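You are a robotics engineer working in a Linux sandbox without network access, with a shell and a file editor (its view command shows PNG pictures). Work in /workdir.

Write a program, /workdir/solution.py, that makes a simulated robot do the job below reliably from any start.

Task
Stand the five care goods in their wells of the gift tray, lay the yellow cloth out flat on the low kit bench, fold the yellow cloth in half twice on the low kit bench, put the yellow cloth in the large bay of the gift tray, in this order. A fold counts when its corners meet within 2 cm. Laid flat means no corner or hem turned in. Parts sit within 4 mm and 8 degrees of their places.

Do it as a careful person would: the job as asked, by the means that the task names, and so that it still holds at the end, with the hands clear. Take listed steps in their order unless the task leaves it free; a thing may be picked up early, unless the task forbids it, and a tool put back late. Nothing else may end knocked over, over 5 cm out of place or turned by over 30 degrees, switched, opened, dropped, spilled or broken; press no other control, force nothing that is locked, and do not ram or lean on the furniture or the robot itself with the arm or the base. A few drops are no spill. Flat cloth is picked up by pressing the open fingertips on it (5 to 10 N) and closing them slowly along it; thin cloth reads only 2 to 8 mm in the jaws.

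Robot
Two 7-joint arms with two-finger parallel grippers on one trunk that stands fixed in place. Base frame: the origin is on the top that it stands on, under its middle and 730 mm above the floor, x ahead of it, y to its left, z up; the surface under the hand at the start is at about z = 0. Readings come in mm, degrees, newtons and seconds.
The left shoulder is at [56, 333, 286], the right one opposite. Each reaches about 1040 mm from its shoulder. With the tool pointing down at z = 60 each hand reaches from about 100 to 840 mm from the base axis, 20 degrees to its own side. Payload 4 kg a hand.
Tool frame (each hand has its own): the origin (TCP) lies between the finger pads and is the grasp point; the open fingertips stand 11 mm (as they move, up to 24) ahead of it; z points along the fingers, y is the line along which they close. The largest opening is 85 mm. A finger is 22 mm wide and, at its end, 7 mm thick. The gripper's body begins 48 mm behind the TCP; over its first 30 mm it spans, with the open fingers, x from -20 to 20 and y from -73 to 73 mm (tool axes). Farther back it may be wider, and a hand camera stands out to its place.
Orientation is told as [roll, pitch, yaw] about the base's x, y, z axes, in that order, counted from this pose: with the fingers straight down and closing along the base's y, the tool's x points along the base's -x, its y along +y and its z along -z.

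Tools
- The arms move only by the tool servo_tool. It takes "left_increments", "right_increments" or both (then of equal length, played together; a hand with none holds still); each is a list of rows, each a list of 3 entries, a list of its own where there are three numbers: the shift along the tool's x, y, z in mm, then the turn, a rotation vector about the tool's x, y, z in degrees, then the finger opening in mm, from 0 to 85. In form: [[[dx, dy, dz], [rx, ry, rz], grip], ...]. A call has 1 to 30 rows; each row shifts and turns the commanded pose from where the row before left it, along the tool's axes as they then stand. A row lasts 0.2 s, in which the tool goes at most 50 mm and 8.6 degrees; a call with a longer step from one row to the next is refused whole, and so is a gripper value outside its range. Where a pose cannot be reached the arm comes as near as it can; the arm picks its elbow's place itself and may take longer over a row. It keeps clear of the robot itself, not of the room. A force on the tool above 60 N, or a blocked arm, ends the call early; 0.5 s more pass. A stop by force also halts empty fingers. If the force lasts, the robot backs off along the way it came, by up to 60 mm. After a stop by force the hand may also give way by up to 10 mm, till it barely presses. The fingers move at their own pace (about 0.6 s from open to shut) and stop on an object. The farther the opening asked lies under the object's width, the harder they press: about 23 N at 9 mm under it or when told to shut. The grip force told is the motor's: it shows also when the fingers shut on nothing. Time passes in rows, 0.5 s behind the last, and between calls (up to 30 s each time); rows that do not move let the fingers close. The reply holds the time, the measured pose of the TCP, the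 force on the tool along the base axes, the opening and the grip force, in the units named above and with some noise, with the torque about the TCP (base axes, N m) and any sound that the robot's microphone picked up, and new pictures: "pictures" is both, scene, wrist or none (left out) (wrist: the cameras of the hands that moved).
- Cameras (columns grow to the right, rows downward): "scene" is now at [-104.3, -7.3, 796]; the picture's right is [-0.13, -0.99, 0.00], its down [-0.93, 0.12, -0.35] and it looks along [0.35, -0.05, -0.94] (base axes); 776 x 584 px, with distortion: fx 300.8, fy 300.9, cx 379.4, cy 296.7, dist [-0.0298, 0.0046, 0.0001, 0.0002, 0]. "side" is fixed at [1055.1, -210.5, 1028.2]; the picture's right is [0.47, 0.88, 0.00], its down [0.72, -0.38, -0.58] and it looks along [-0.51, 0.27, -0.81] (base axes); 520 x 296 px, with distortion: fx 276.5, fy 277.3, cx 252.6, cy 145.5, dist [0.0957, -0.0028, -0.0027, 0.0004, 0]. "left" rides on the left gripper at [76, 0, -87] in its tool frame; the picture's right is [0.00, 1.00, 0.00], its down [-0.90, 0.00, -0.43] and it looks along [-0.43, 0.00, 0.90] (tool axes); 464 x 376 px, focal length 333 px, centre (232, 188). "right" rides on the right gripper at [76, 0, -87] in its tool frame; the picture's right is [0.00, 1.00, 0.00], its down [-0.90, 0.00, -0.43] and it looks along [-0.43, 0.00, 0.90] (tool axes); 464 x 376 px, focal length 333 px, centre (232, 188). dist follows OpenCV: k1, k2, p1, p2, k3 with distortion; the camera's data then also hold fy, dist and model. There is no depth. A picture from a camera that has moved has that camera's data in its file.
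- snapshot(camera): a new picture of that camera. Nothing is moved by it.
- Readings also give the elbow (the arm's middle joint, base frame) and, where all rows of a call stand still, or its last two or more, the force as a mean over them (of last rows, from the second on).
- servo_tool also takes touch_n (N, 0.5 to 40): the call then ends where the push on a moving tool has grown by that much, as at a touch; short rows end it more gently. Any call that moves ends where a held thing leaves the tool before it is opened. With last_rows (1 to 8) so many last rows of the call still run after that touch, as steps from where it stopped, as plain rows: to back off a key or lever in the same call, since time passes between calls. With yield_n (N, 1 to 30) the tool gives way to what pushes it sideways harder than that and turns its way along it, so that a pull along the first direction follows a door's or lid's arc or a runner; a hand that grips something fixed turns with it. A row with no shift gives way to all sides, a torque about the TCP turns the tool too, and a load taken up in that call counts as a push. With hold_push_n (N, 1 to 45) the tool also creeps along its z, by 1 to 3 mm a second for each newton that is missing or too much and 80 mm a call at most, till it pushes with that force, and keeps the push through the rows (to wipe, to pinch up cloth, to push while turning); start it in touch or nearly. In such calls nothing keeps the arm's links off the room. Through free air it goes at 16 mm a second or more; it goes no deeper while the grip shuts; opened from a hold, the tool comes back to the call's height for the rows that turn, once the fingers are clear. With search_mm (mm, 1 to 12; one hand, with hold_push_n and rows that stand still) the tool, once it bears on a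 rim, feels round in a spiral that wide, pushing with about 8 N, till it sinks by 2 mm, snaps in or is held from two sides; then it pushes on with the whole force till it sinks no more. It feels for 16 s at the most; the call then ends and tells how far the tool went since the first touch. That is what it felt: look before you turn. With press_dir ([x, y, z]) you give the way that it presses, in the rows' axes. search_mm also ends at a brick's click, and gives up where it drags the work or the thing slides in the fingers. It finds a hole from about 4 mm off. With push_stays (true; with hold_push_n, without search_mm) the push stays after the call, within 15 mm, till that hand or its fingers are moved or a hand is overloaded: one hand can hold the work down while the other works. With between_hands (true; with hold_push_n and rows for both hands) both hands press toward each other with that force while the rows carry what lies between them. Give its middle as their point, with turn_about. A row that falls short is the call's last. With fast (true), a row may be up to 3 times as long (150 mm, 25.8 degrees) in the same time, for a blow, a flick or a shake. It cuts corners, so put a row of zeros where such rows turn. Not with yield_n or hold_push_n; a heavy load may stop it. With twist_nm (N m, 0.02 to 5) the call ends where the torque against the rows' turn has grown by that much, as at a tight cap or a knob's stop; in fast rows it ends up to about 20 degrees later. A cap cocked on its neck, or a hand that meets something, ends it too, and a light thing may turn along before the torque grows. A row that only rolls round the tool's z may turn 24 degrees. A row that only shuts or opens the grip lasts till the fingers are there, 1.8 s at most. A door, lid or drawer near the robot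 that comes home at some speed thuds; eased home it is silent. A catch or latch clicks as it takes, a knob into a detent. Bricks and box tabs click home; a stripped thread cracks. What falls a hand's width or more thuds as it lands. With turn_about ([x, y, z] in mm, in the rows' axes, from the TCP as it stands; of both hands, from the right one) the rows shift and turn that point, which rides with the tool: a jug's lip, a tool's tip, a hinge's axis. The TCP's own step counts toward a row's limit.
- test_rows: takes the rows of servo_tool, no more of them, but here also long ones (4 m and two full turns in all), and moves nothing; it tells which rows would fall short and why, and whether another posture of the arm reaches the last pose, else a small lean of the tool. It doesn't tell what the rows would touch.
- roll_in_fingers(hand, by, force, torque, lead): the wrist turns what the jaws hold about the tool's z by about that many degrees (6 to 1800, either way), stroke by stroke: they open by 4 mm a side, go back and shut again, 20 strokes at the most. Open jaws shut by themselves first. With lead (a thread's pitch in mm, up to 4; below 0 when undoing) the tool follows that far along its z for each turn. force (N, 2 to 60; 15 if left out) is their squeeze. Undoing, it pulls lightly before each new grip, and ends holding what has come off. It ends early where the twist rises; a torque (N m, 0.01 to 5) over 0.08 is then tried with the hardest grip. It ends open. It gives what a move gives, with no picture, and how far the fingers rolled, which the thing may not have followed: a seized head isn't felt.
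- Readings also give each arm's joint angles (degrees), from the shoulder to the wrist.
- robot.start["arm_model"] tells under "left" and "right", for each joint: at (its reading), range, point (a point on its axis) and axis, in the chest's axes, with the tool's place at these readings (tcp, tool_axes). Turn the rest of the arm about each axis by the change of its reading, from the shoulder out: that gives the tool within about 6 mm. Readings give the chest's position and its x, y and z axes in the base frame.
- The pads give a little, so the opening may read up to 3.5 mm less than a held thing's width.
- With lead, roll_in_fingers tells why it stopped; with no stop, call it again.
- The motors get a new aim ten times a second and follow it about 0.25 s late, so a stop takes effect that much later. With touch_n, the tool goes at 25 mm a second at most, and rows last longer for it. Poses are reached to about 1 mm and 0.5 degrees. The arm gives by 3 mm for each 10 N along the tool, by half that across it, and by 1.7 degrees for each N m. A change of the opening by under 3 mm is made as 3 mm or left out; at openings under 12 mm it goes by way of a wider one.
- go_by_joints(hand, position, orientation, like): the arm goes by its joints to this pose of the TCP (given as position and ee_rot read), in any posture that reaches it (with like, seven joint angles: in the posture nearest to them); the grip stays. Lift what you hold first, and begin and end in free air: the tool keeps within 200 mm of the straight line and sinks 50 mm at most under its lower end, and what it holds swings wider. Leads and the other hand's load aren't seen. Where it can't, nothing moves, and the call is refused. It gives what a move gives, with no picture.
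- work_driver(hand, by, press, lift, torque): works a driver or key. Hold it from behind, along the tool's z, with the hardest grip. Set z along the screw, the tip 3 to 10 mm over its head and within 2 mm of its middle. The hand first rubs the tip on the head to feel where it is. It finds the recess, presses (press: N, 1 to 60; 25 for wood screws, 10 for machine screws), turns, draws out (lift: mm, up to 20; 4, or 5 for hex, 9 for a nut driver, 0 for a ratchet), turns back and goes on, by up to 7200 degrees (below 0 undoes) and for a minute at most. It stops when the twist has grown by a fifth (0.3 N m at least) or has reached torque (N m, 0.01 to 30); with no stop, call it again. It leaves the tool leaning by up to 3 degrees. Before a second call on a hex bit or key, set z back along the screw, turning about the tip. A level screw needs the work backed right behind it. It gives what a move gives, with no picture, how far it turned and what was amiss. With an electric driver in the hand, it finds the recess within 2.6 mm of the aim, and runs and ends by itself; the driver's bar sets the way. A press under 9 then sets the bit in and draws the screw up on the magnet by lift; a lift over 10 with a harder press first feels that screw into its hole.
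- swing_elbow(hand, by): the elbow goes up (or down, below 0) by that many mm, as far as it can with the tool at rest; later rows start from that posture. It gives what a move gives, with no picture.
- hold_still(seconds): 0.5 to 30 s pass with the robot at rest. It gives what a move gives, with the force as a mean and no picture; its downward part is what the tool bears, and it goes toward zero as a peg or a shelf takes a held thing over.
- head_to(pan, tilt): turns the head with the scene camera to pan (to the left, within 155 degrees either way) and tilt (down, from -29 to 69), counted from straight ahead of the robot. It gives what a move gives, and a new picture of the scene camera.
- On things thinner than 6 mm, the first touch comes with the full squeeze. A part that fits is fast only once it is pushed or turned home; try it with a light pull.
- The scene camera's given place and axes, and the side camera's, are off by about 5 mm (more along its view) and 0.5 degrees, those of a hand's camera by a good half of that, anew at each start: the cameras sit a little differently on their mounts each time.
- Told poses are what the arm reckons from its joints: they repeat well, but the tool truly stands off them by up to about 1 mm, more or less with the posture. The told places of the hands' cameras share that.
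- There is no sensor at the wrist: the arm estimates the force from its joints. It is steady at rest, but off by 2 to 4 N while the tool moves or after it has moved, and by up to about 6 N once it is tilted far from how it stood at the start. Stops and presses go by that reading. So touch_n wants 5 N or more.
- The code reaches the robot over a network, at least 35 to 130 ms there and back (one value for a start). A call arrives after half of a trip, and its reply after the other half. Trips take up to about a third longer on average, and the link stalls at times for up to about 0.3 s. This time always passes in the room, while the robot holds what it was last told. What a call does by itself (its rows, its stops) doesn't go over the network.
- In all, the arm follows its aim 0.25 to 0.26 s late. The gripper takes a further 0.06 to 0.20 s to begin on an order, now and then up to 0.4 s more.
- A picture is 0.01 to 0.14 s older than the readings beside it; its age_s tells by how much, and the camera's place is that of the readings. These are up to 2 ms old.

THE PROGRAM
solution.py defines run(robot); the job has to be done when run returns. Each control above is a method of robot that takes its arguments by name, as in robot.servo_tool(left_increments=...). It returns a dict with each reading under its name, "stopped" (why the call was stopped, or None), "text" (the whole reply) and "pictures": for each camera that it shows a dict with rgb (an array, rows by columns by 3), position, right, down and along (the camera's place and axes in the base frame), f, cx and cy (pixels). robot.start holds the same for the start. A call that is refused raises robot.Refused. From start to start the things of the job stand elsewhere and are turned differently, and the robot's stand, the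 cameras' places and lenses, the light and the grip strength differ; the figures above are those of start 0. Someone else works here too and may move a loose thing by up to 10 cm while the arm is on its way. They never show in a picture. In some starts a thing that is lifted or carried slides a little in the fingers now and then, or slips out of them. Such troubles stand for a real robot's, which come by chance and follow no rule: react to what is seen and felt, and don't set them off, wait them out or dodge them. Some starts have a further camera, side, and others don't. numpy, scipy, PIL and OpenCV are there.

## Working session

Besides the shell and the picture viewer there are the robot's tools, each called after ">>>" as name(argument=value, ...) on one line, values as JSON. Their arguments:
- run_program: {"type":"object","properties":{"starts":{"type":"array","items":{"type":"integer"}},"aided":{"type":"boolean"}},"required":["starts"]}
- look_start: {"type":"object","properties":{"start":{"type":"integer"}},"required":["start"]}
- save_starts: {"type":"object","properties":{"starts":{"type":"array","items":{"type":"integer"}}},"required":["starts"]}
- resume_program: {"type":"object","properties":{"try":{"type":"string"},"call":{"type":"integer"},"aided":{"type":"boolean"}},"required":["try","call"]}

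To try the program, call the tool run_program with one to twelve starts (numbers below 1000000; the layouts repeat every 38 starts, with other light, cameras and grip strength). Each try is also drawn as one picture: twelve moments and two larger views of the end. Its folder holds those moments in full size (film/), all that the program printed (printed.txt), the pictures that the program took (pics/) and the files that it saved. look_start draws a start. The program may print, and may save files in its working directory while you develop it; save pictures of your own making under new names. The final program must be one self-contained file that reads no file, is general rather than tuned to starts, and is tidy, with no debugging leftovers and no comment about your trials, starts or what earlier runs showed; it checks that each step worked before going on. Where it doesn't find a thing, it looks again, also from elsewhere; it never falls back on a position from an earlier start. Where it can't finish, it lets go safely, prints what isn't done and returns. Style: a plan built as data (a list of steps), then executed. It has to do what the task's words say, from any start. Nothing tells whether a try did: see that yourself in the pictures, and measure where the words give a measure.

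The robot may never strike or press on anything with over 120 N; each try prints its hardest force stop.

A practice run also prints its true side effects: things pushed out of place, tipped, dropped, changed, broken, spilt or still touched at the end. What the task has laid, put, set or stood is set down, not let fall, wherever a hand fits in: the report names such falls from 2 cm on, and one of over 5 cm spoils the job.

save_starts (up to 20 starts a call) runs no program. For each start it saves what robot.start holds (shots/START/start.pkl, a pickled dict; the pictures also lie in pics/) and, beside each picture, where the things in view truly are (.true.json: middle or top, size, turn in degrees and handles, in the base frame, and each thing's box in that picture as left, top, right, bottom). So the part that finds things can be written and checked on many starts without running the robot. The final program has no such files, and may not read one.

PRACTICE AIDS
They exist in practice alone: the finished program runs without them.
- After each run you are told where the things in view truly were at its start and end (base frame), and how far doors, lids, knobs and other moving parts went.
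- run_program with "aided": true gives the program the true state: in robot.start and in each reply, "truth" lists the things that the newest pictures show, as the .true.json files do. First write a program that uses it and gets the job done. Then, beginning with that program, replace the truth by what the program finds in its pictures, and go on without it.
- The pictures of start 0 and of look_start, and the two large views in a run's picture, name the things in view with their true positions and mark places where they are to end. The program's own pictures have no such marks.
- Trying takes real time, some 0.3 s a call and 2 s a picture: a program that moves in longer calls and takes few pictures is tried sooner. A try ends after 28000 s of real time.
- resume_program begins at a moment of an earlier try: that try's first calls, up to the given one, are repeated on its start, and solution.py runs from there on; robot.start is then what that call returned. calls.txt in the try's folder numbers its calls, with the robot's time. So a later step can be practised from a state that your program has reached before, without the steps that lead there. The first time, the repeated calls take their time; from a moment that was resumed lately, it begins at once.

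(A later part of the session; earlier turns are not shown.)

```bash
cd /workdir/dev; cat cloth.py
```

```text
# ---------------------------------------------------------------- handling the cloth

# xy is where the fingers meet. If anchored, the finger that lies toward `across` stays where it was set down.
Pinch = namedtuple('Pinch', 'xy across width anchored')
# length is what hangs under the fingers; gap is what the hands are drawn apart to, turning in line with each other.
# grip is how the cloth is taken: 'pinch' for the top layer, 'gather' for two layers, 'nip' for a raised edge.
Hold = namedtuple('Hold', 'pinches forward length gap lean splay grip tilt', defaults=(None, 0, 0, 'pinch', 0))
# Where cloth is laid: its middle, the height there, the headings allowed, how far it is dragged, what it is lifted over.
Spot = namedtuple('Spot', 'centre floor angles drags over lean', defaults=(0, None, (150, 100, 60), 0, 0))
Stance = namedtuple('Stance', 'centre angle gap z lean twist', defaults=(0,))
Plan = namedtuple('Plan', 'carry pinches pick lift lay')
SIGN = {'left': 1, 'right': -1}
SKIM = 4.5
BOTH_HANDS = np.array([395.0, -45.0, 0.0])


def leaning(toward, angle):
    """The turn that moves the hand's body toward a direction."""
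    return turn(angle * at(left_of(toward), 0))


def hem_pinch(tip, side, width, inset):
    along = tip.sides[side]
    return Pinch(tip.point + (width + 9) * along + inset * (1, -1)[side] * left_of(along), heading(along), width, True)


def blend(a, b, count):
    return [Stance(*(u + (v - u) * (k + 1) / count for u, v in zip(a, b))) for k in range(count)]


class Carry:
    """One or two hands that hold the cloth, as a pair; a stance's angle is the heading from the right to the left one."""

    def __init__(self, yaws, twists, forward, splay):
        self.hands, self.yaws, self.twists, self.forward, self.splay = list(yaws), yaws, twists, forward, splay

    def pose(self, hand, stance):
        out = SIGN[hand] * way(stance.angle)
        yaw = stance.angle + self.yaws[hand] + (stance.twist - 1) * self.twists[hand]
        R = leaning(way(stance.angle + self.forward), stance.lean) @ leaning(out, self.splay) @ rpy(0, 0, yaw)
        return at(stance.centre + out * stance.gap / 2, stance.z) - tip_length(0) * R[:, 2], R

    def paths(self, stances):
        return {hand: [self.pose(hand, stance) for stance in stances] for hand in self.hands}


class Handler:
    """Looks at the cloth, draws it along the bench, picks it up and lays it down."""

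    def __init__(self, arms, bench):
        self.arms, self.bench = arms, bench
        self.where = bench.heap.p[:2] if bench.heap else None
        bench.heap, self.misses = None, 0
        grid = Chart(BOTH_HANDS[:2], 120, 0, 5).points.reshape(-1, 3)
        self.centre = grid[(np.minimum(self.room(grid), 230) - 0.6 * np.linalg.norm(grid - BOTH_HANDS, axis=1)).argmax(), :2]

    def room(self, points):
        """How far points on the bench lie from its edges, the things on it and the robot's own feet."""
        feet = [np.linalg.norm(points[:, :2] - foot[:2], axis=1) - 110 for foot in (*self.arms.shoulder.values(), np.zeros(2))]
        return np.min([self.bench.top.inset(points), *feet] + [solid.distance(points) for solid in self.bench.solids()], 0)

    def ground(self, xy):
        """The height of what lies under a place."""
        levels = np.arange(0, 100, 1.0)
        filled = np.min([solid.distance(np.array([at(xy, z) for z in levels])) for solid in self.bench.solids()], 0) < 0.5
        return levels[filled].max(initial=0)

    def park(self, hand):
        arms = self.arms
        p, home = arms.pose(hand)[0], (arms.shoulder[hand] + [280, SIGN[hand] * 240, -60], rpy(0, 0, 180 + 30 * SIGN[hand]))
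        if np.linalg.norm(p - home[0]) > 20:
            arms.go({hand: [(at(p, max(p[2], 135)),), (*home, 85)]})
        if np.linalg.norm(arms.pose(hand)[0] - home[0]) > 40:
            log('PARK by joints')
            arms.go_by_joints(hand, *home)
        arms.straighten(hand)

    def glance(self, pan):
        """Where the head camera sees the cloth, or None."""
        self.arms.now = self.arms.robot.head_to(pan=pan, tilt=62)
        self.bench.note_heap([View(self.arms.now['pictures']['scene'])], self.bench.top.p, 720)
        heap, self.bench.heap = self.bench.heap, None
        return heap and heap.p[:2]

    def see(self, distance=420, floor=0):
        """Finds the cloth and takes its outline."""
        self.park('right')
        for pan in (0, 0, 25, -25, 50):
            where = self.glance(pan) if self.where is None else self.where
            if where is None:
                continue
            log('  SEE', where)
            sheet = Sheet(self.bench.look(at(where, floor), distance, 15, (-115, 0, 115)), where, floor)
            keep(self.arms, self.bench, sheet, where)
            self.where = sheet.middle if sheet.share > 0.04 else None
            if self.where is not None and np.linalg.norm(sheet.middle - where) < (90 if sheet.whole else 30):
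                log('SHEET', int(100 * sheet.share), sheet.middle, oc(self.arms))
                return sheet
        return None

    def route(self, carry, pick, angle, hold, spot, drag):
        """The stances that lift the cloth till it hangs, and those that then lay it down by drawing it forward."""
        forward, length = way(angle + carry.forward), hold.length
        start, gap = spot.centre - forward * (length / 2 + drag + 15 * bool(hold.gap)), hold.gap or pick.gap * (1.005 if hold.grip == 'gather' else 1.015)
        low = pick._replace(z=45 if hold.gap else min(length + 25, 280), lean=pick.lean * (hold.grip != 'nip'))
        profile = ((0, length + 35, 0), (5, length + 10, 0), (0.6 * drag + 15, length - 24, 0.1),
                   (length + drag - 40, 30, 0.8), (length + drag, 6 + 0.25 * hold.lean, 1))
        lay = [Stance(start + s * forward, angle, gap, spot.floor + z, spot.lean + (hold.lean - spot.lean) * share) for s, z, share in profile]
        high = lay[0]._replace(centre=start if spot.over or not gap else spot.centre, gap=gap - 15 * bool(hold.gap), z=length + 35 + spot.over)
        lift = blend(low, high, 2 + int(abs(angle - pick.angle) / 20) + 2 * bool(spot.over))
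        if spot.over:
            lift = [stance._replace(z=min(2 * stance.z - low.z, high.z)) for stance in lift]
        return [low] + lift, lay

    def margin(self, carry, stances, hold, spot):
        """How much room the arms and the laid cloth have on a route; below 0 it can't be taken."""
        arms, paths, worst = self.arms, carry.paths(stances), 30
        for hand, poses in paths.items():
            rolls = np.unwrap([arms.posture(hand, *pose).roll for pose in poses], period=360)
            worst = min(worst, 162 - np.abs(rolls).max(), *(arms.ease(hand, *pose, passing=True) for pose in poses))
            if worst < 0:
                return worst
            worst = min(worst, 20 + clearance(hand_balls(16 if hold.grip == 'nip' else 40, 0), poses, self.bench.solids()).min() * 5)
        if len(paths) == 2:
            worst = min(worst, *(3 * arms.apart(*poses) for poses in zip(paths['left'], paths['right'])))
        end, forward = stances[-1], way(stances[-1].angle + carry.forward)
        cloth = [at(end.centre - back * forward + side * (end.gap / 2 + 30) * way(end.angle), 0)
                 for back in np.linspace(-20, hold.length + 30, 5) for side in (-1, 0, 1)]
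        if spot.floor:
            return min(worst, *(np.linalg.norm(stance.centre - arms.shoulder['left'][:2]) / 2 - 57 for stance in stances))
        return min(worst, self.room(np.array(cloth)).min() / 2 + 3)

    def plan(self, hold, spot):
        """Chooses the hands, how they are turned and which way the cloth is laid: (worth, Plan or None)."""
        best, pair = (0, None), len(hold.pinches) == 2
        orders = [dict(zip(order, hold.pinches)) for order in itertools.permutations(HANDS, len(hold.pinches))]
        for pinches in orders:
            places = np.array([pinches[hand].xy for hand in HANDS if hand in pinches])
            angle = 90 + wrap(heading(places[0] - places[-1]) - 90) if pair else hold.forward
            if pair and abs(angle - 90) > 115:
                continue
            pick = Stance(places.mean(0), angle, np.linalg.norm(places[0] - places[-1]), self.ground(places[0]) + 0.2 * hold.tilt, hold.tilt, 1)
            twists = {h: wrap(p.across - angle - 180 * (h == 'left')) * bool(hold.gap) for h, p in pinches.items()}
            forwards = (90, -90) if hold.forward is None else (math.copysign(90, wrap(hold.forward - angle)) * pair,)
            ends = (spot.angles or range(0, 181, 15)) if pair else [a + k for a in spot.angles or range(0, 360, 15) for k in (-360, 0, 360) if abs(a + k - angle) < 270]
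            for forward, *flips in itertools.product(forwards, *[(90, -90)] * len(pinches)):
                carry = Carry({h: p.across + flip - angle for (h, p), flip in zip(pinches.items(), flips)}, twists, forward, hold.splay)
                if any(self.arms.ease(hand, *carry.pose(hand, pick)) < 0 for hand in pinches):
                    continue
                for end, drag in itertools.product(sorted(ends, key=lambda end: abs(end - angle)), spot.drags):
                    bias = (1 if 'left' in pinches else 0.5) / (1 + abs(end - angle) / 200) * drag
                    if 10 * bias > best[0]:
                        lift, lay = self.route(carry, pick, end, hold, spot, drag)
                        worth = bias * min(self.margin(carry, [pick] + lift + lay, hold, spot), 10)
                        best = (worth, Plan(carry, pinches, pick, lift, lay)) if worth > best[0] else best
        log('  plan', best[0], best[1] and [list(best[1][1]), round(best[1][2].angle), round(best[1][4][0].angle), best[1][0].forward, round(np.linalg.norm(best[1][4][0].centre-best[1][4][-1].centre)-hold.length)])
        return best

    def touch(self, hands):
        self.arms.go({h: [(at(self.arms.pose(h)[0], 10),)] for h in hands}, step=4, touch_n=6)

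    def slide_fingers(self, widths, anchors, force):
        """Slides the pressing fingertips to new openings; an anchor is the side of the finger that keeps its place."""
        rows = {}
        for hand, width in widths.items():
            before = self.arms.grip[hand]
            steps = [before] + [before + (width - before) * share for share in (0, 0.3, 0.6, 1, 1)]
            rows[hand] = [[[0, anchors[hand] * (a - b) / 2, tip_length(a) - tip_length(b)], [0, 0, 0], b] for a, b in zip(steps, steps[1:])]
        self.arms.play(rows, hold_push_n=force)

    def take(self, plan, anchors, hold, top):
        """Takes hold of the cloth, coming down from the height top, and lifts it a little; true if the grip is sound."""
        arms, (carry, pinches, pick) = self.arms, plan[:3]

        def over(hand, z):
            p, R = carry.pose(hand, pick)
            return p - z * R[:, 2] - anchors[hand] * pinches[hand].width / 2 * R[:, 1] * [1, 1, -1], R, pinches[hand].width
        for hand in HANDS:
            if hand not in pinches:
                self.park(hand)
                continue
            p, R, width = over(hand, top + 65)
            here = arms.pose(hand)[0]
            aside = at(-way(pick.angle) * max(0, 220 - pick.gap), 0) * (hand == 'right' and len(pinches) == 2)
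            arms.go({hand: [(at(here, max(here[2], 135)),), (p + aside, R, width), (p,)]})
        for z in (top + 4, top):
            arms.go({h: [over(h, z), (None,)] for h in pinches}, step=25)
        if hold.grip == 'gather':
            loose, closed = pinches
            self.gather(plan, closed)
            arms.go({closed: [carry.pose(closed, pick._replace(z=SKIM + 15, gap=pick.gap - 2))]}, step=10)
            self.gather(plan, loose)
            if WATCH: stage(arms, 'shut', 'wrist', pinches)
            if not 2.3 < arms.width(loose) < 7:
                return False
        else:
            self.touch(pinches)
            self.nip(plan) if hold.grip == 'nip' else self.slide_fingers(dict.fromkeys(pinches, 0), anchors, 8)
        arms.go(carry.paths([pick._replace(z=pick.z + 45)]), step=15)
        if WATCH: stage(arms, 'z40', 'wrist', pinches)
        return self.holding(pinches, 2.2 - 0.3 * self.misses if hold.grip == 'nip' else 0.5)

    def gather(self, plan, hand):
        """Pushes two layers up into a tent, then shuts on it without pressing, so that the lower one isn't held back."""
        arms = self.arms
        self.touch([hand])
        part = plan.pinches[hand].width - 24
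        self.slide_fingers({hand: part}, {hand: 0}, 9)
        arms.go({hand: [raised(arms.pose(hand), 6.7)]})
        if WATCH and hand == plan.carry.hands[0]: stage(arms, 'part', 'wrist', plan.pinches)
        arms.go({hand: [plan.carry.pose(hand, plan.pick._replace(z=SKIM))] + [(None, None, w) for w in np.linspace(part, 0, 5)] + [(None,)]})

    def nip(self, plan):
        """Shuts leaning fingers on a raised edge; the lower one skims the bench, the upper one comes straight down."""
        arms, hand = self.arms, plan.carry.hands[0]
        arms.go({hand: [raised(arms.pose(hand), 2.5)]})
        (p, R), width = arms.pose(hand), arms.grip[hand]
        step = R[:, 1] * [1, 1, -1] * np.sign(R[2, 1])
        arms.go({hand: [(p + step * (width - max(w, 4)) / 2 - UP, R, w) for w in np.linspace(width, 0, 7)] + [(None,)]})

    def holding(self, hands, thickness=0.5):
        return all(self.arms.width(hand) > thickness for hand in hands)

    def let_go(self, plan, anchors, pressing, lifted=True, pulls=None):
        """Opens the fingers, either smoothing the pinched ridge out or just over the cloth, and draws the hands back."""
        arms, hands = self.arms, plan.carry.hands
        if pressing:
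            if not lifted:
                arms.go(plan.carry.paths([plan.pick._replace(z=plan.pick.z + SKIM)]), step=10)
            self.touch(hands)
            self.slide_fingers({h: plan.pinches[h].width + 4 for h in hands}, anchors, 6)
            if pulls:
                arms.go({h: [(None,), (arms.pose(h)[0] + pulls[h],)] for h in hands}, step=5, hold_push_n=6)
        else:
            arms.go({h: [(None,) if lifted else raised(plan.carry.pose(h, plan.pick), 4), (None, None, 26), (None,)] for h in hands}, step=15)
        end = plan.lay[-1] if lifted else plan.pick
        arms.go({h: [backed(arms.pose(h), 20), (at(arms.pose(h)[0], 100), plan.carry.pose(h, end._replace(lean=end.lean / 3))[1])] for h in hands}, step=25)
        if len(hands) == 2:
            (p, _), (q, _) = map(arms.pose, HANDS)
            arms.go({'right': [(q + unit(q - p) * max(0, 230 - np.linalg.norm(q - p)),)]})

    def relay(self, hold, spot, plan, top=14):
        """Picks the cloth up, lets it hang and lays it down; true if it stayed in the fingers."""
        arms, (carry, pinches, pick, lift, lay) = self.arms, plan
        anchors = {h: p.anchored * np.sign(carry.pose(h, pick)[1][:2, 1] @ way(p.across)) for h, p in pinches.items()}
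        log(' HOLD', 1, [np.round(p.xy).tolist() for p in hold.pinches]); log('  plan', list(pinches), round(pick.angle), round(lay[0].angle), carry.forward)
< truncated lines 249-336 >
... the hands along their lines; if held, the second holds the cloth fast and the first only grazes it."""
        arms, strokes = self.arms, self.strokes(lines, width, floor)
        if not strokes:
            return False
        for hand in sorted(HANDS, key=strokes.__contains__):
            if hand not in strokes:
                self.park(hand)
                continue
            here, (p, R) = arms.pose(hand)[0], strokes[hand][0]
            arms.go({hand: [(at(here, max(here[2], 135)),), (at(p, 135), R, width), (p + 12 * UP,)]})
        arms.go({h: poses[:1] for h, poses in strokes.items()}, step=12)
        shifts = {h: poses[1][0] - poses[0][0] for h, poses in strokes.items()}
        if held:
            hand, holder = strokes
            self.press(holder, 18, push_stays=True)
            self.press(hand, 6)
            p = arms.pose(hand)[0] + 2.6 * UP
            arms.go({hand: [(p,), (None,), (p + shifts[hand],)]}, step=4)
            show(arms, '  grazed', strokes)
            arms.go({hand: [(None,)] * 18}, hold_push_n=7)
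        else:
            self.touch(strokes)
            arms.go({h: [(None,), (None,), (arms.pose(h)[0] + shifts[h],)] + [(None,)] * 15 * bool(floor) for h in strokes}, step=3, hold_push_n=7)
        show(arms, '  wiped', strokes)
        arms.go({h: [raised(arms.pose(h), 20), raised(arms.pose(h), 110)] for h in strokes}, step=25)
        return True

    def press(self, hand, force, **options):
        self.touch([hand])
        self.arms.go({hand: [(None,)] * 5}, hold_push_n=force, **options)


def middles_of(corners):
    return (corners + np.roll(corners, 1, 0)) / 2


class Folder(Handler):
    """Lays the cloth flat, folds it and puts it in the tray."""
    CREASE = 165

    def __init__(self, arms, bench):
        super().__init__(arms, bench)
        self.sheet = self.short = self.crease = self.spine = self.loose = None
        self.setbacks, self.turns, self.chance = -1, 0, np.random.default_rng(1)

    def lift_and_lay(self, hold, top, over=0):
        """Hangs the cloth from a hold and lays it in the middle of the bench; false if no arm can."""
        spot = Spot(self.centre, drags=(60,), over=over)
        plan = self.plan(hold, spot)[1]
        if plan:
            self.relay(hold, spot, plan, top)
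        return bool(plan)

    def hang(self, a, b):
        """Hangs the cloth from two pinches at its edge and draws that taut, so that what is tucked in drops out."""
        gap = max(SIDE - 2 * a.width - 7, np.linalg.norm(a.xy - b.xy))
        return self.lift_and_lay(Hold((a, b), heading(-left_of(b.xy - a.xy)), SIDE - 25, gap), 22)

    def peel(self, xy, outward):
        """Hangs the cloth from one place of its top layer."""
        tilt = np.interp(np.linalg.norm(xy - self.arms.shoulder['left'][:2]), (150, 250), (20, 0))
        away = heading(xy - self.arms.shoulder['left'][:2]) if tilt else heading(outward)
        return self.lift_and_lay(Hold((Pinch(xy, away + 90, 36, False),), away, 1.25 * SIDE, tilt=tilt), 40, 15)

    def draw_out(self, sheet, tip):
        return self.tow(tip, self.tow_path(sheet, tip.inner(27)))

    def iron(self, sheet, corner):
        """Holds the cloth down with one hand and strokes a corner out with the other."""
        out, reach = unit(corner - sheet.middle), min(2 * sheet.blunt(corner) + 25, 110)
        return any(self.wipe([(corner - reach * out, out, reach - 7), (corner - (reach + far) * out, -out, 0)], held=True) for far in (170, 220, 270))

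    def square(self, sheet, allowed):
        """Pulls the shorter diagonal of a skewed cloth out; false if it needs none or can't be reached."""
        a, b = min(sheet.corners[::2], sheet.corners[1::2], key=lambda ends: np.linalg.norm(ends[0] - ends[1]))
        lack = math.sqrt(2) * SIDE - np.linalg.norm(a - b)
        log('  lack', lack)
        self.short = unit(b - a) if self.short is None else self.short
        out = unit(b - a)
        return lack > allowed and self.wipe([(b - 30 * out, out, lack / 2 + 2), (a + 30 * out, -out, lack / 2 + 2)], 22)

    def moves(self, sheet, stalled, tows):
        """What may open the cloth further: (merit, place, action)."""
        doubled = sheet.share < 0.6 and (stalled or self.loose is not None)
        grasp = ((38, 8), (36, 5), (42, 11))[stalled % 3] if doubled else ((44, 13), (50, 15), (48, 14))[stalled % 3]
        cloth, count = sheet.chart.points[sheet.mask > 0][:, :2], len(sheet.ring)
        pairs = list(itertools.permutations(sheet.tips, 2))
        pairs += [(tip, sheet.partner(tip, sign * far))[::sign] for tip in sheet.tips for sign in (1, -1) for far in (205, 235)]
        for a, b in pairs:
            chord = b.point - a.point
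            between = [tip for tip in sheet.tips if 0 < (tip.index - a.index) % count < (b.index - a.index) % count]
            chance = ((0.13 + a.worth ** 2) * (0.13 + b.worth ** 2) * np.prod([1 - tip.worth for tip in between])
                      * np.interp(np.mean((cloth - a.point) @ left_of(chord) < 0), (0.1, 0.45), (1, 0.1))
                      * np.interp(np.linalg.norm(chord), (150, 170, SIDE + 10, SIDE + 30), (0, 1, 1, 0.15)))
            pinches = hem_pinch(a, 0, *grasp), hem_pinch(b, 1, *grasp)
            astray = max(sheet.outside(pinch.xy + k * pinch.width / 2 * way(pinch.across)) for pinch in pinches for k in (-1, 1))
            chance *= np.interp(astray, (-2, 6), (1, 0))
            if chance > 0.008:
                log('   pair', a.point, b.point, round(100 * chance))
                yield 1.6 * chance, (a.point + b.point) / 2, functools.partial(self.hang, *pinches)
        for tip in sheet.tips:
            yield 0.01 + (0.04 + 0.6 * tip.worth) * (tows and sheet.share < 0.55), tip.point, functools.partial(self.draw_out, sheet, tip)
            merit = (0.012 + 0.01 * tip.worth) * (100 if stalled % 6 == 5 and sheet.share < 0.85 else 1)
            yield merit, tip.point, functools.partial(self.peel, tip.inner(24), -sum(tip.sides))
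        yield 0.001, sheet.middle, functools.partial(self.peel, sheet.middle, sheet.middle)

    def open_further(self, sheet, stalled, tows, tried):
        """Makes the most promising move that is in reach; places just tried count less, the folded cloth's open side more."""
        moves = []
        for merit, place, action in self.moves(sheet, stalled, tows):
            merit *= 0.3 ** sum(np.linalg.norm(place - old) < 25 for old in tried[-3:]) * self.chance.uniform(1, 1 + 0.5 * (stalled > 1))
            moves.append((merit if self.loose is None else merit * 10 ** (unit(place - sheet.middle) @ self.loose), place, action))
        self.short = self.loose = None
        for merit, place, action in sorted(moves, key=lambda move: -move[0]):
            log('  try', action.func.__name__, round(100 * merit))
            if action():
                tried.append(place)
                return

    def mend(self, sheet, mended):
        """Strokes the worst corner out, or turns the cloth over if that was tried in vain; false if neither may help."""
        corner = max(sheet.corners, key=lambda corner: sheet.blunt(corner) + 0.8 * sheet.flaw(corner))
        before = [blunt for place, blunt in mended if np.linalg.norm(place - corner) < 40]
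        mended.append((corner, sheet.blunt(corner)))
        if not before or (len(before) < 3 and sheet.blunt(corner) < before[-1] - 3):
            log('  try iron', len(before))
            return self.iron(sheet, corner)
        if 14 < sheet.blunt(corner) < 32 and self.turns < 1 + self.setbacks + (len(before) > 1):
            log('  try turn_over')
            self.turns += 1
            mended.clear()
            return self.turn_over(sheet, corner)
        return False

    def lay_flat(self):
        self.setbacks += 1
        best, stalled, stretches, tried, mended = 0, 0, 0, [], []
        self.short = None
        for count in range(ROUNDS):
            sheet = self.sheet = self.see()
            if not sheet:
                return False
            best, stalled = (sheet.share, 0) if sheet.share > best + 0.02 else (max(sheet.share, best - 0.03), stalled + 1)
            flaw, misfit = max(map(sheet.flaw, sheet.corners)), sheet.misfit(SIDE - 8, SIDE - 8)
            log(' misfit', np.array(misfit), np.array(list(map(sheet.flaw, sheet.corners))), stalled)
            spread = sheet.share > 0.885
            if spread and misfit[0] < 16 + stalled and max(misfit[1:]) < 14 and flaw < 15 + 2 * stalled:
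                if self.square(sheet, 9 + 6 * stretches):
                    stretches += 1
                    continue
                spread = self.first_fold(sheet) and self.bench.top.inset(np.pad(sheet.corners, ((0, 0), (0, 1)))).min() > 0
                if spread and flaw < 11 + 1.5 * stalled and misfit[1] < 7 + min(stalled + len(mended), 5):
                    return True
            if not (spread and self.mend(sheet, mended)):
                self.open_further(sheet, stalled, count < 2 and not self.setbacks, tried)
                stretches, mended = 0, []
        return False

    def halvings(self, sheet, offset=0):
        """The four holds on or ahead of a middle line of the flat cloth; the part that lies forward ends underneath."""
        middles = middles_of(sheet.corners)
        for a, b in zip(middles, np.roll(middles, 2, 0)):
            line = unit(b - a)
            pinches = tuple(Pinch(p + offset * left_of(line), heading(line) + 90, 40, False) for p in (a + 14 * line, b - 14 * line))
            yield Hold(pinches, heading(line) + 90, SIDE / 2 - 10 + abs(offset), lean=25)

    def turn_over(self, sheet, corner):
        """Lays the cloth down doubled, with most of it upside down, so that the next hang brings a corner's underside up."""
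        spot = Spot(self.centre)
        options = [(*self.plan(hold, spot), hold) for hold in self.halvings(sheet, -SIDE / 4) if (corner - sheet.middle) @ way(hold.forward) < 0]
        _, plan, hold = max(options, key=lambda option: option[0])
        if plan:
            self.relay(hold, spot, plan)
            self.short, self.loose = None, -way(plan.lay[0].angle + plan.carry.forward)
        return bool(plan)

    def first_fold(self, sheet):
        """The hold, spot and plan for folding the flat cloth so that the right hand gets its loose edge, or None."""
        options, spot = [], Spot(self.centre, angles=[self.CREASE])
        for hold in self.halvings(sheet):
            worth, plan = self.plan(hold, spot)
            if plan:
                suits = self.short @ way(plan.pick.angle) * (self.short @ way(plan.pick.angle + plan.carry.forward)) < 0
                options.append((worth * (4 if suits else 1) * (10 if plan.carry.forward < 0 else 1), hold, spot, plan))
        return max(options, key=lambda option: option[0])[1:] if options else None

    def folded(self, length, floor=0):
        """Looks at the cloth; true if its layers lie on each other as a rectangle of this length and half its side."""
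        self.sheet = self.see(200 + length / 2, floor)
        if self.sheet: log(' misfit', np.array(self.sheet.misfit(length, SIDE / 2)), np.array(list(map(self.sheet.flaw, self.sheet.corners))))
        slack = self.setbacks + 4 * (length == SIDE)
        return bool(self.sheet) and all(np.less(self.sheet.misfit(length, SIDE / 2), np.array([11, 16, 13]) + slack))

    def fold_once(self):
        hold, spot, plan = self.first_fold(self.sheet)
        self.crease = way(plan.lay[0].angle + plan.carry.forward)
        self.loose = -self.crease
        self.relay(hold, spot, plan)
        return self.folded(SIDE)

    def fold_again(self):
        """Takes the halved cloth across its middle, with the hands back to back, and lays it down doubled."""
        for inset in (15, 20):
            corners, middles = self.sheet.corners, middles_of(self.sheet.corners)
            k = (middles @ self.crease).argmin()
            loose, crease, line = middles[k], middles[k - 2], unit(middles[k - 2] - middles[k])
            # Layers that have slid along each other lengthen the loose edge; the pinch follows the upper one.
            slid = np.clip(0.4 * (np.linalg.norm(corners[k] - corners[k - 1]) - SIDE + 3), 0, 3.5)
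            pinches = tuple(Pinch(p, heading(line) + 90, 46, False) for p in (loose + inset * line - slid * left_of(line), crease - 7 * line))
            hold, spot = Hold(pinches, None, SIDE / 2 - 14, lean=25, splay=3, grip='gather'), Spot(self.centre)
            plan = self.plan(hold, spot)[1]
            if not plan:
                break
            if self.relay(hold, spot, plan, 24):
                self.spine = way(plan.lay[0].angle + plan.carry.forward)
                self.loose = unit(-self.spine - np.sign(line @ way(plan.pick.angle)) * way(plan.lay[0].angle))
                return self.folded(SIDE / 2)
            sheet = self.see(350)
            if not sheet or sheet.share < 0.4:
                break
            self.wipe([(sheet.middle + 115 * out, out, 3 + max(0, 0.49 - sheet.share) * SIDE) for out in (left_of(line), -left_of(line))], 22)
            if not self.folded(SIDE):
                break
            log('STEP fold_again retry'); log('STEP fold_once True')
        return False

    def pack(self):
        """Takes the packet by the middle of its raised spine and draws it over the rim into the bay."""
        for _ in range(3):
            p, R = self.bench.tray
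            corners = Sheet(self.sheet.views, self.sheet.middle, 11).corners
            middles = middles_of(corners)
            k = (middles @ self.spine).argmax()
            inward = left_of(unit(corners[k] - corners[k - 1]))
            hold = Hold((Pinch(middles[k] + 17 * inward, heading(inward), 30, True),), heading(-inward), SIDE / 2 - 12, lean=25, grip='nip', tilt=12)
            spot = Spot((p + R @ [-6, 35, 0])[:2], Tray.FLOOR, [heading(R[:, 0])], (62,), 80, 38)
            plan = self.plan(hold, spot)[1]
            if not plan:
                break
            if self.relay(hold, spot, plan, 10):
                self.loose = way(heading(self.loose) + heading(R[:, 0]) - heading(self.spine))
                return self.in_bay()
            if not self.folded(SIDE / 2):
                break
        return False

    def in_bay(self):
        """Pats the packet's loose corner down and checks that it lies folded within the bay."""
        neat = self.folded(SIDE / 2, Tray.FLOOR)
        if self.sheet and self.sheet.share < 0.28:
            corner = self.sheet.corners[(self.sheet.corners @ self.loose).argmax()]
            out = unit(corner - self.sheet.middle)
            if self.wipe([(corner - 14 * out, out, 0)], floor=Tray.FLOOR + 3):
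                neat = self.folded(SIDE / 2, Tray.FLOOR)
        if not neat:
            return False
        p, R = self.bench.tray
        return np.abs((self.sheet.corners - p[:2]) @ R[:2, :2] - [0, 35]).max() < 102
```

```bash
cd /workdir/dev; sed -n 243,340p cloth.py
```

```text
    def relay(self, hold, spot, plan, top=14):
        """Picks the cloth up, lets it hang and lays it down; true if it stayed in the fingers."""
        arms, (carry, pinches, pick, lift, lay) = self.arms, plan
        anchors = {h: p.anchored * np.sign(carry.pose(h, pick)[1][:2, 1] @ way(p.across)) for h, p in pinches.items()}
        log(' HOLD', 1, [np.round(p.xy).tolist() for p in hold.pinches]); log('  plan', list(pinches), round(pick.angle), round(lay[0].angle), carry.forward)
        if not self.take(plan, anchors, hold, top):
            show(arms, '  MISSED', pinches)
            self.misses += 1
            self.let_go(plan, anchors, hold.grip != 'nip', False)
            return False
        self.misses = 0
        arms.go(carry.paths(lift), step=25)
        if hold.gap and self.holding(pinches):
            arms.go(carry.paths([lift[-1]._replace(gap=hold.gap)]), step=2.5, touch_n=7)
            lay = [stance._replace(gap=np.linalg.norm(arms.pose('left')[0] - arms.pose('right')[0])) for stance in lay]
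            # The corners dangle under the outer fingers; landing inward sweeps them out.
            lay[-1:] = [lay[-1]._replace(z=21)] * 2 + [lay[-1]._replace(z=z, gap=lay[-1].gap - slack) for z, slack in ((16, 4), (11, 12), (5, 20))]
        show(arms, '  up', pinches)
        if WATCH: stage(arms, 'up', 'wrist', pinches)
        for _ in range(3):
            if not arms.go(carry.paths(lay[:1] * 3 + lay[1:]), step=25):
                break
        show(arms, '  laid', pinches)
        if WATCH: stage(arms, 'laid', 'wrist', pinches)
        held = self.holding(pinches)
        pulls = {h: at(28 * way(lay[0].angle + carry.forward) + 10 * SIGN[h] * way(lay[0].angle), 0) for h in pinches if hold.gap}
        self.let_go(plan, anchors, not hold.lean and not spot.floor, pulls=pulls)
        self.where = spot.centre
        return held

    def tow_path(self, sheet, xy):
        """A curve along which a point of the cloth draws the rest after it to the free middle of the bench."""
        t = np.linspace(0, 1, 13)[:, None, None]
        vias = Chart((xy + self.centre) / 2, 320, 0, 40).points[..., :2].reshape(-1, 2)
        ends = self.centre + 165 * circle(18)
        paths = (1 - t) ** 2 * xy + 2 * t * (1 - t) * np.repeat(vias, len(ends), 0) + t ** 2 * np.tile(ends, (len(vias), 1))
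        trail = [np.tile(sheet.middle, (paths.shape[1], 1))]
        for points in paths[1:]:
            lag = np.linalg.norm(points - trail[-1], axis=1, keepdims=True)
            trail.append(points + (trail[-1] - points) * np.minimum(1, max(150, np.linalg.norm(xy - sheet.middle)) / lag))
        lead = paths - trail
        lags, angles = np.linalg.norm(lead, axis=-1), np.degrees(np.unwrap(np.arctan2(lead[..., 1], lead[..., 0]), axis=0))
        hand, cloth = (self.room(np.pad(np.reshape(p, (-1, 2)), ((0, 0), (0, 1)))).reshape(lags.shape) for p in (paths, trail))
        length = np.linalg.norm(np.diff(paths, axis=0), axis=-1).sum(0)
        worth = (np.minimum(cloth, 190).mean(0) - 0.7 * np.linalg.norm(trail[-1] - self.centre, axis=1) - 0.15 * np.abs(length - 620)
                 - 400 * np.maximum(0.85 - lags.min(0) / lags[0], 0) - 5 * np.maximum(70 - hand[2:].min(0), 0))
        for k in np.argsort(-worth)[:400:4]:
            yield paths[:, k], angles[:, k]

    def tow(self, tip, paths):
        """Presses on a corner and draws it along the first of the paths that an arm can follow."""
        arms, outward = self.arms, heading(-sum(tip.sides))
        for (points, angles), hand, flip in itertools.product(paths, HANDS, (0, 180)):
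            yaws = outward + flip + angles - angles[0] + np.linspace(0, 1, len(angles)) * wrap(angles[0] - outward)
            poses = [(at(xy, 25), rpy(0, 0, yaw)) for xy, yaw in zip(points, yaws)]
            if (min(arms.ease(hand, *pose) for pose in poses) > 1 and clearance(hand_balls(22, 22), poses, self.bench.solids()).min() > 0
                    and np.abs(np.diff([arms.posture(hand, *pose).roll for pose in poses])).max() < 180):
                break
        else:
            return False
        log(' HOLD', 1, np.round(points[::3]).tolist()); log('  plan tow', hand, angles[[0, -1]])
        self.park(HANDS[hand == 'left'])
        here = arms.pose(hand)[0]
        arms.go({hand: [(at(here, max(here[2], 135)),), (at(points[0], 110), poses[0][1], 22), (at(points[0], 42),), (None,)]})
        self.touch([hand])
        arms.go({hand: [(at(p, arms.pose(hand)[0][2]), R) for p, R in poses[:1] + poses]}, step=16, angle=6, hold_push_n=7)
        show(arms, '  towed', [hand])
        arms.go({hand: [raised(arms.pose(hand), 15), raised(arms.pose(hand), 90)]}, step=25)
        self.where = points[-1] - 150 * way(angles[-1])
        return True

    def strokes(self, lines, width, floor=0):
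        """For lines (start, way, length), the hands to draw along them and their poses at both ends; None if out of reach."""
        arms, options = self.arms, []

        def stroke(hand, line, flip):
            start, along, length = line
            away = start - arms.shoulder[hand][:2]
            lean = np.interp(np.linalg.norm(away), (150, 280), (28, 0))
            R = leaning(unit(away), lean) @ rpy(0, 0, heading(away) + 2 * flip if lean else heading(along) + flip + 90)
            return [(at(start + far * along, floor + 14 + 0.1 * lean) - tip_length(width) * R[:, 2], R) for far in (0, length)]
        for hands, *flips in itertools.product(itertools.permutations(HANDS, len(lines)), *[range(0, 360, 90)] * len(lines)):
            strokes = dict(zip(hands, map(stroke, hands, lines, flips)))
            room = min(clearance(hand_balls(width, width), [raised(pose, -9) for pose in poses], self.bench.solids()).min() for poses in strokes.values())
            apart = arms.apart(*(strokes[h][0] for h in HANDS)) / 2 if len(hands) == 2 else 99
            ease = min(*(arms.ease(h, *pose) for h in hands for pose in strokes[h]), apart, 10 * room)
            options.append((min(ease, 10 - 3 * bool(flips[0] % 180)) + ease / 100, strokes))
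        ease, strokes = max(options, key=lambda option: option[0])
        log(' HOLD', 1, np.round([l[0] for l in lines]).tolist()); log('  plan wipe', ease)
        return strokes if ease > 1 else None

    def wipe(self, lines, width=0, floor=0, held=False):
        """Presses and draws the hands along their lines; if held, the second holds the cloth fast and the first only grazes it."""
        arms, strokes = self.arms, self.strokes(lines, width, floor)
        if not strokes:
            return False
        for hand in sorted(HANDS, key=strokes.__contains__):
```

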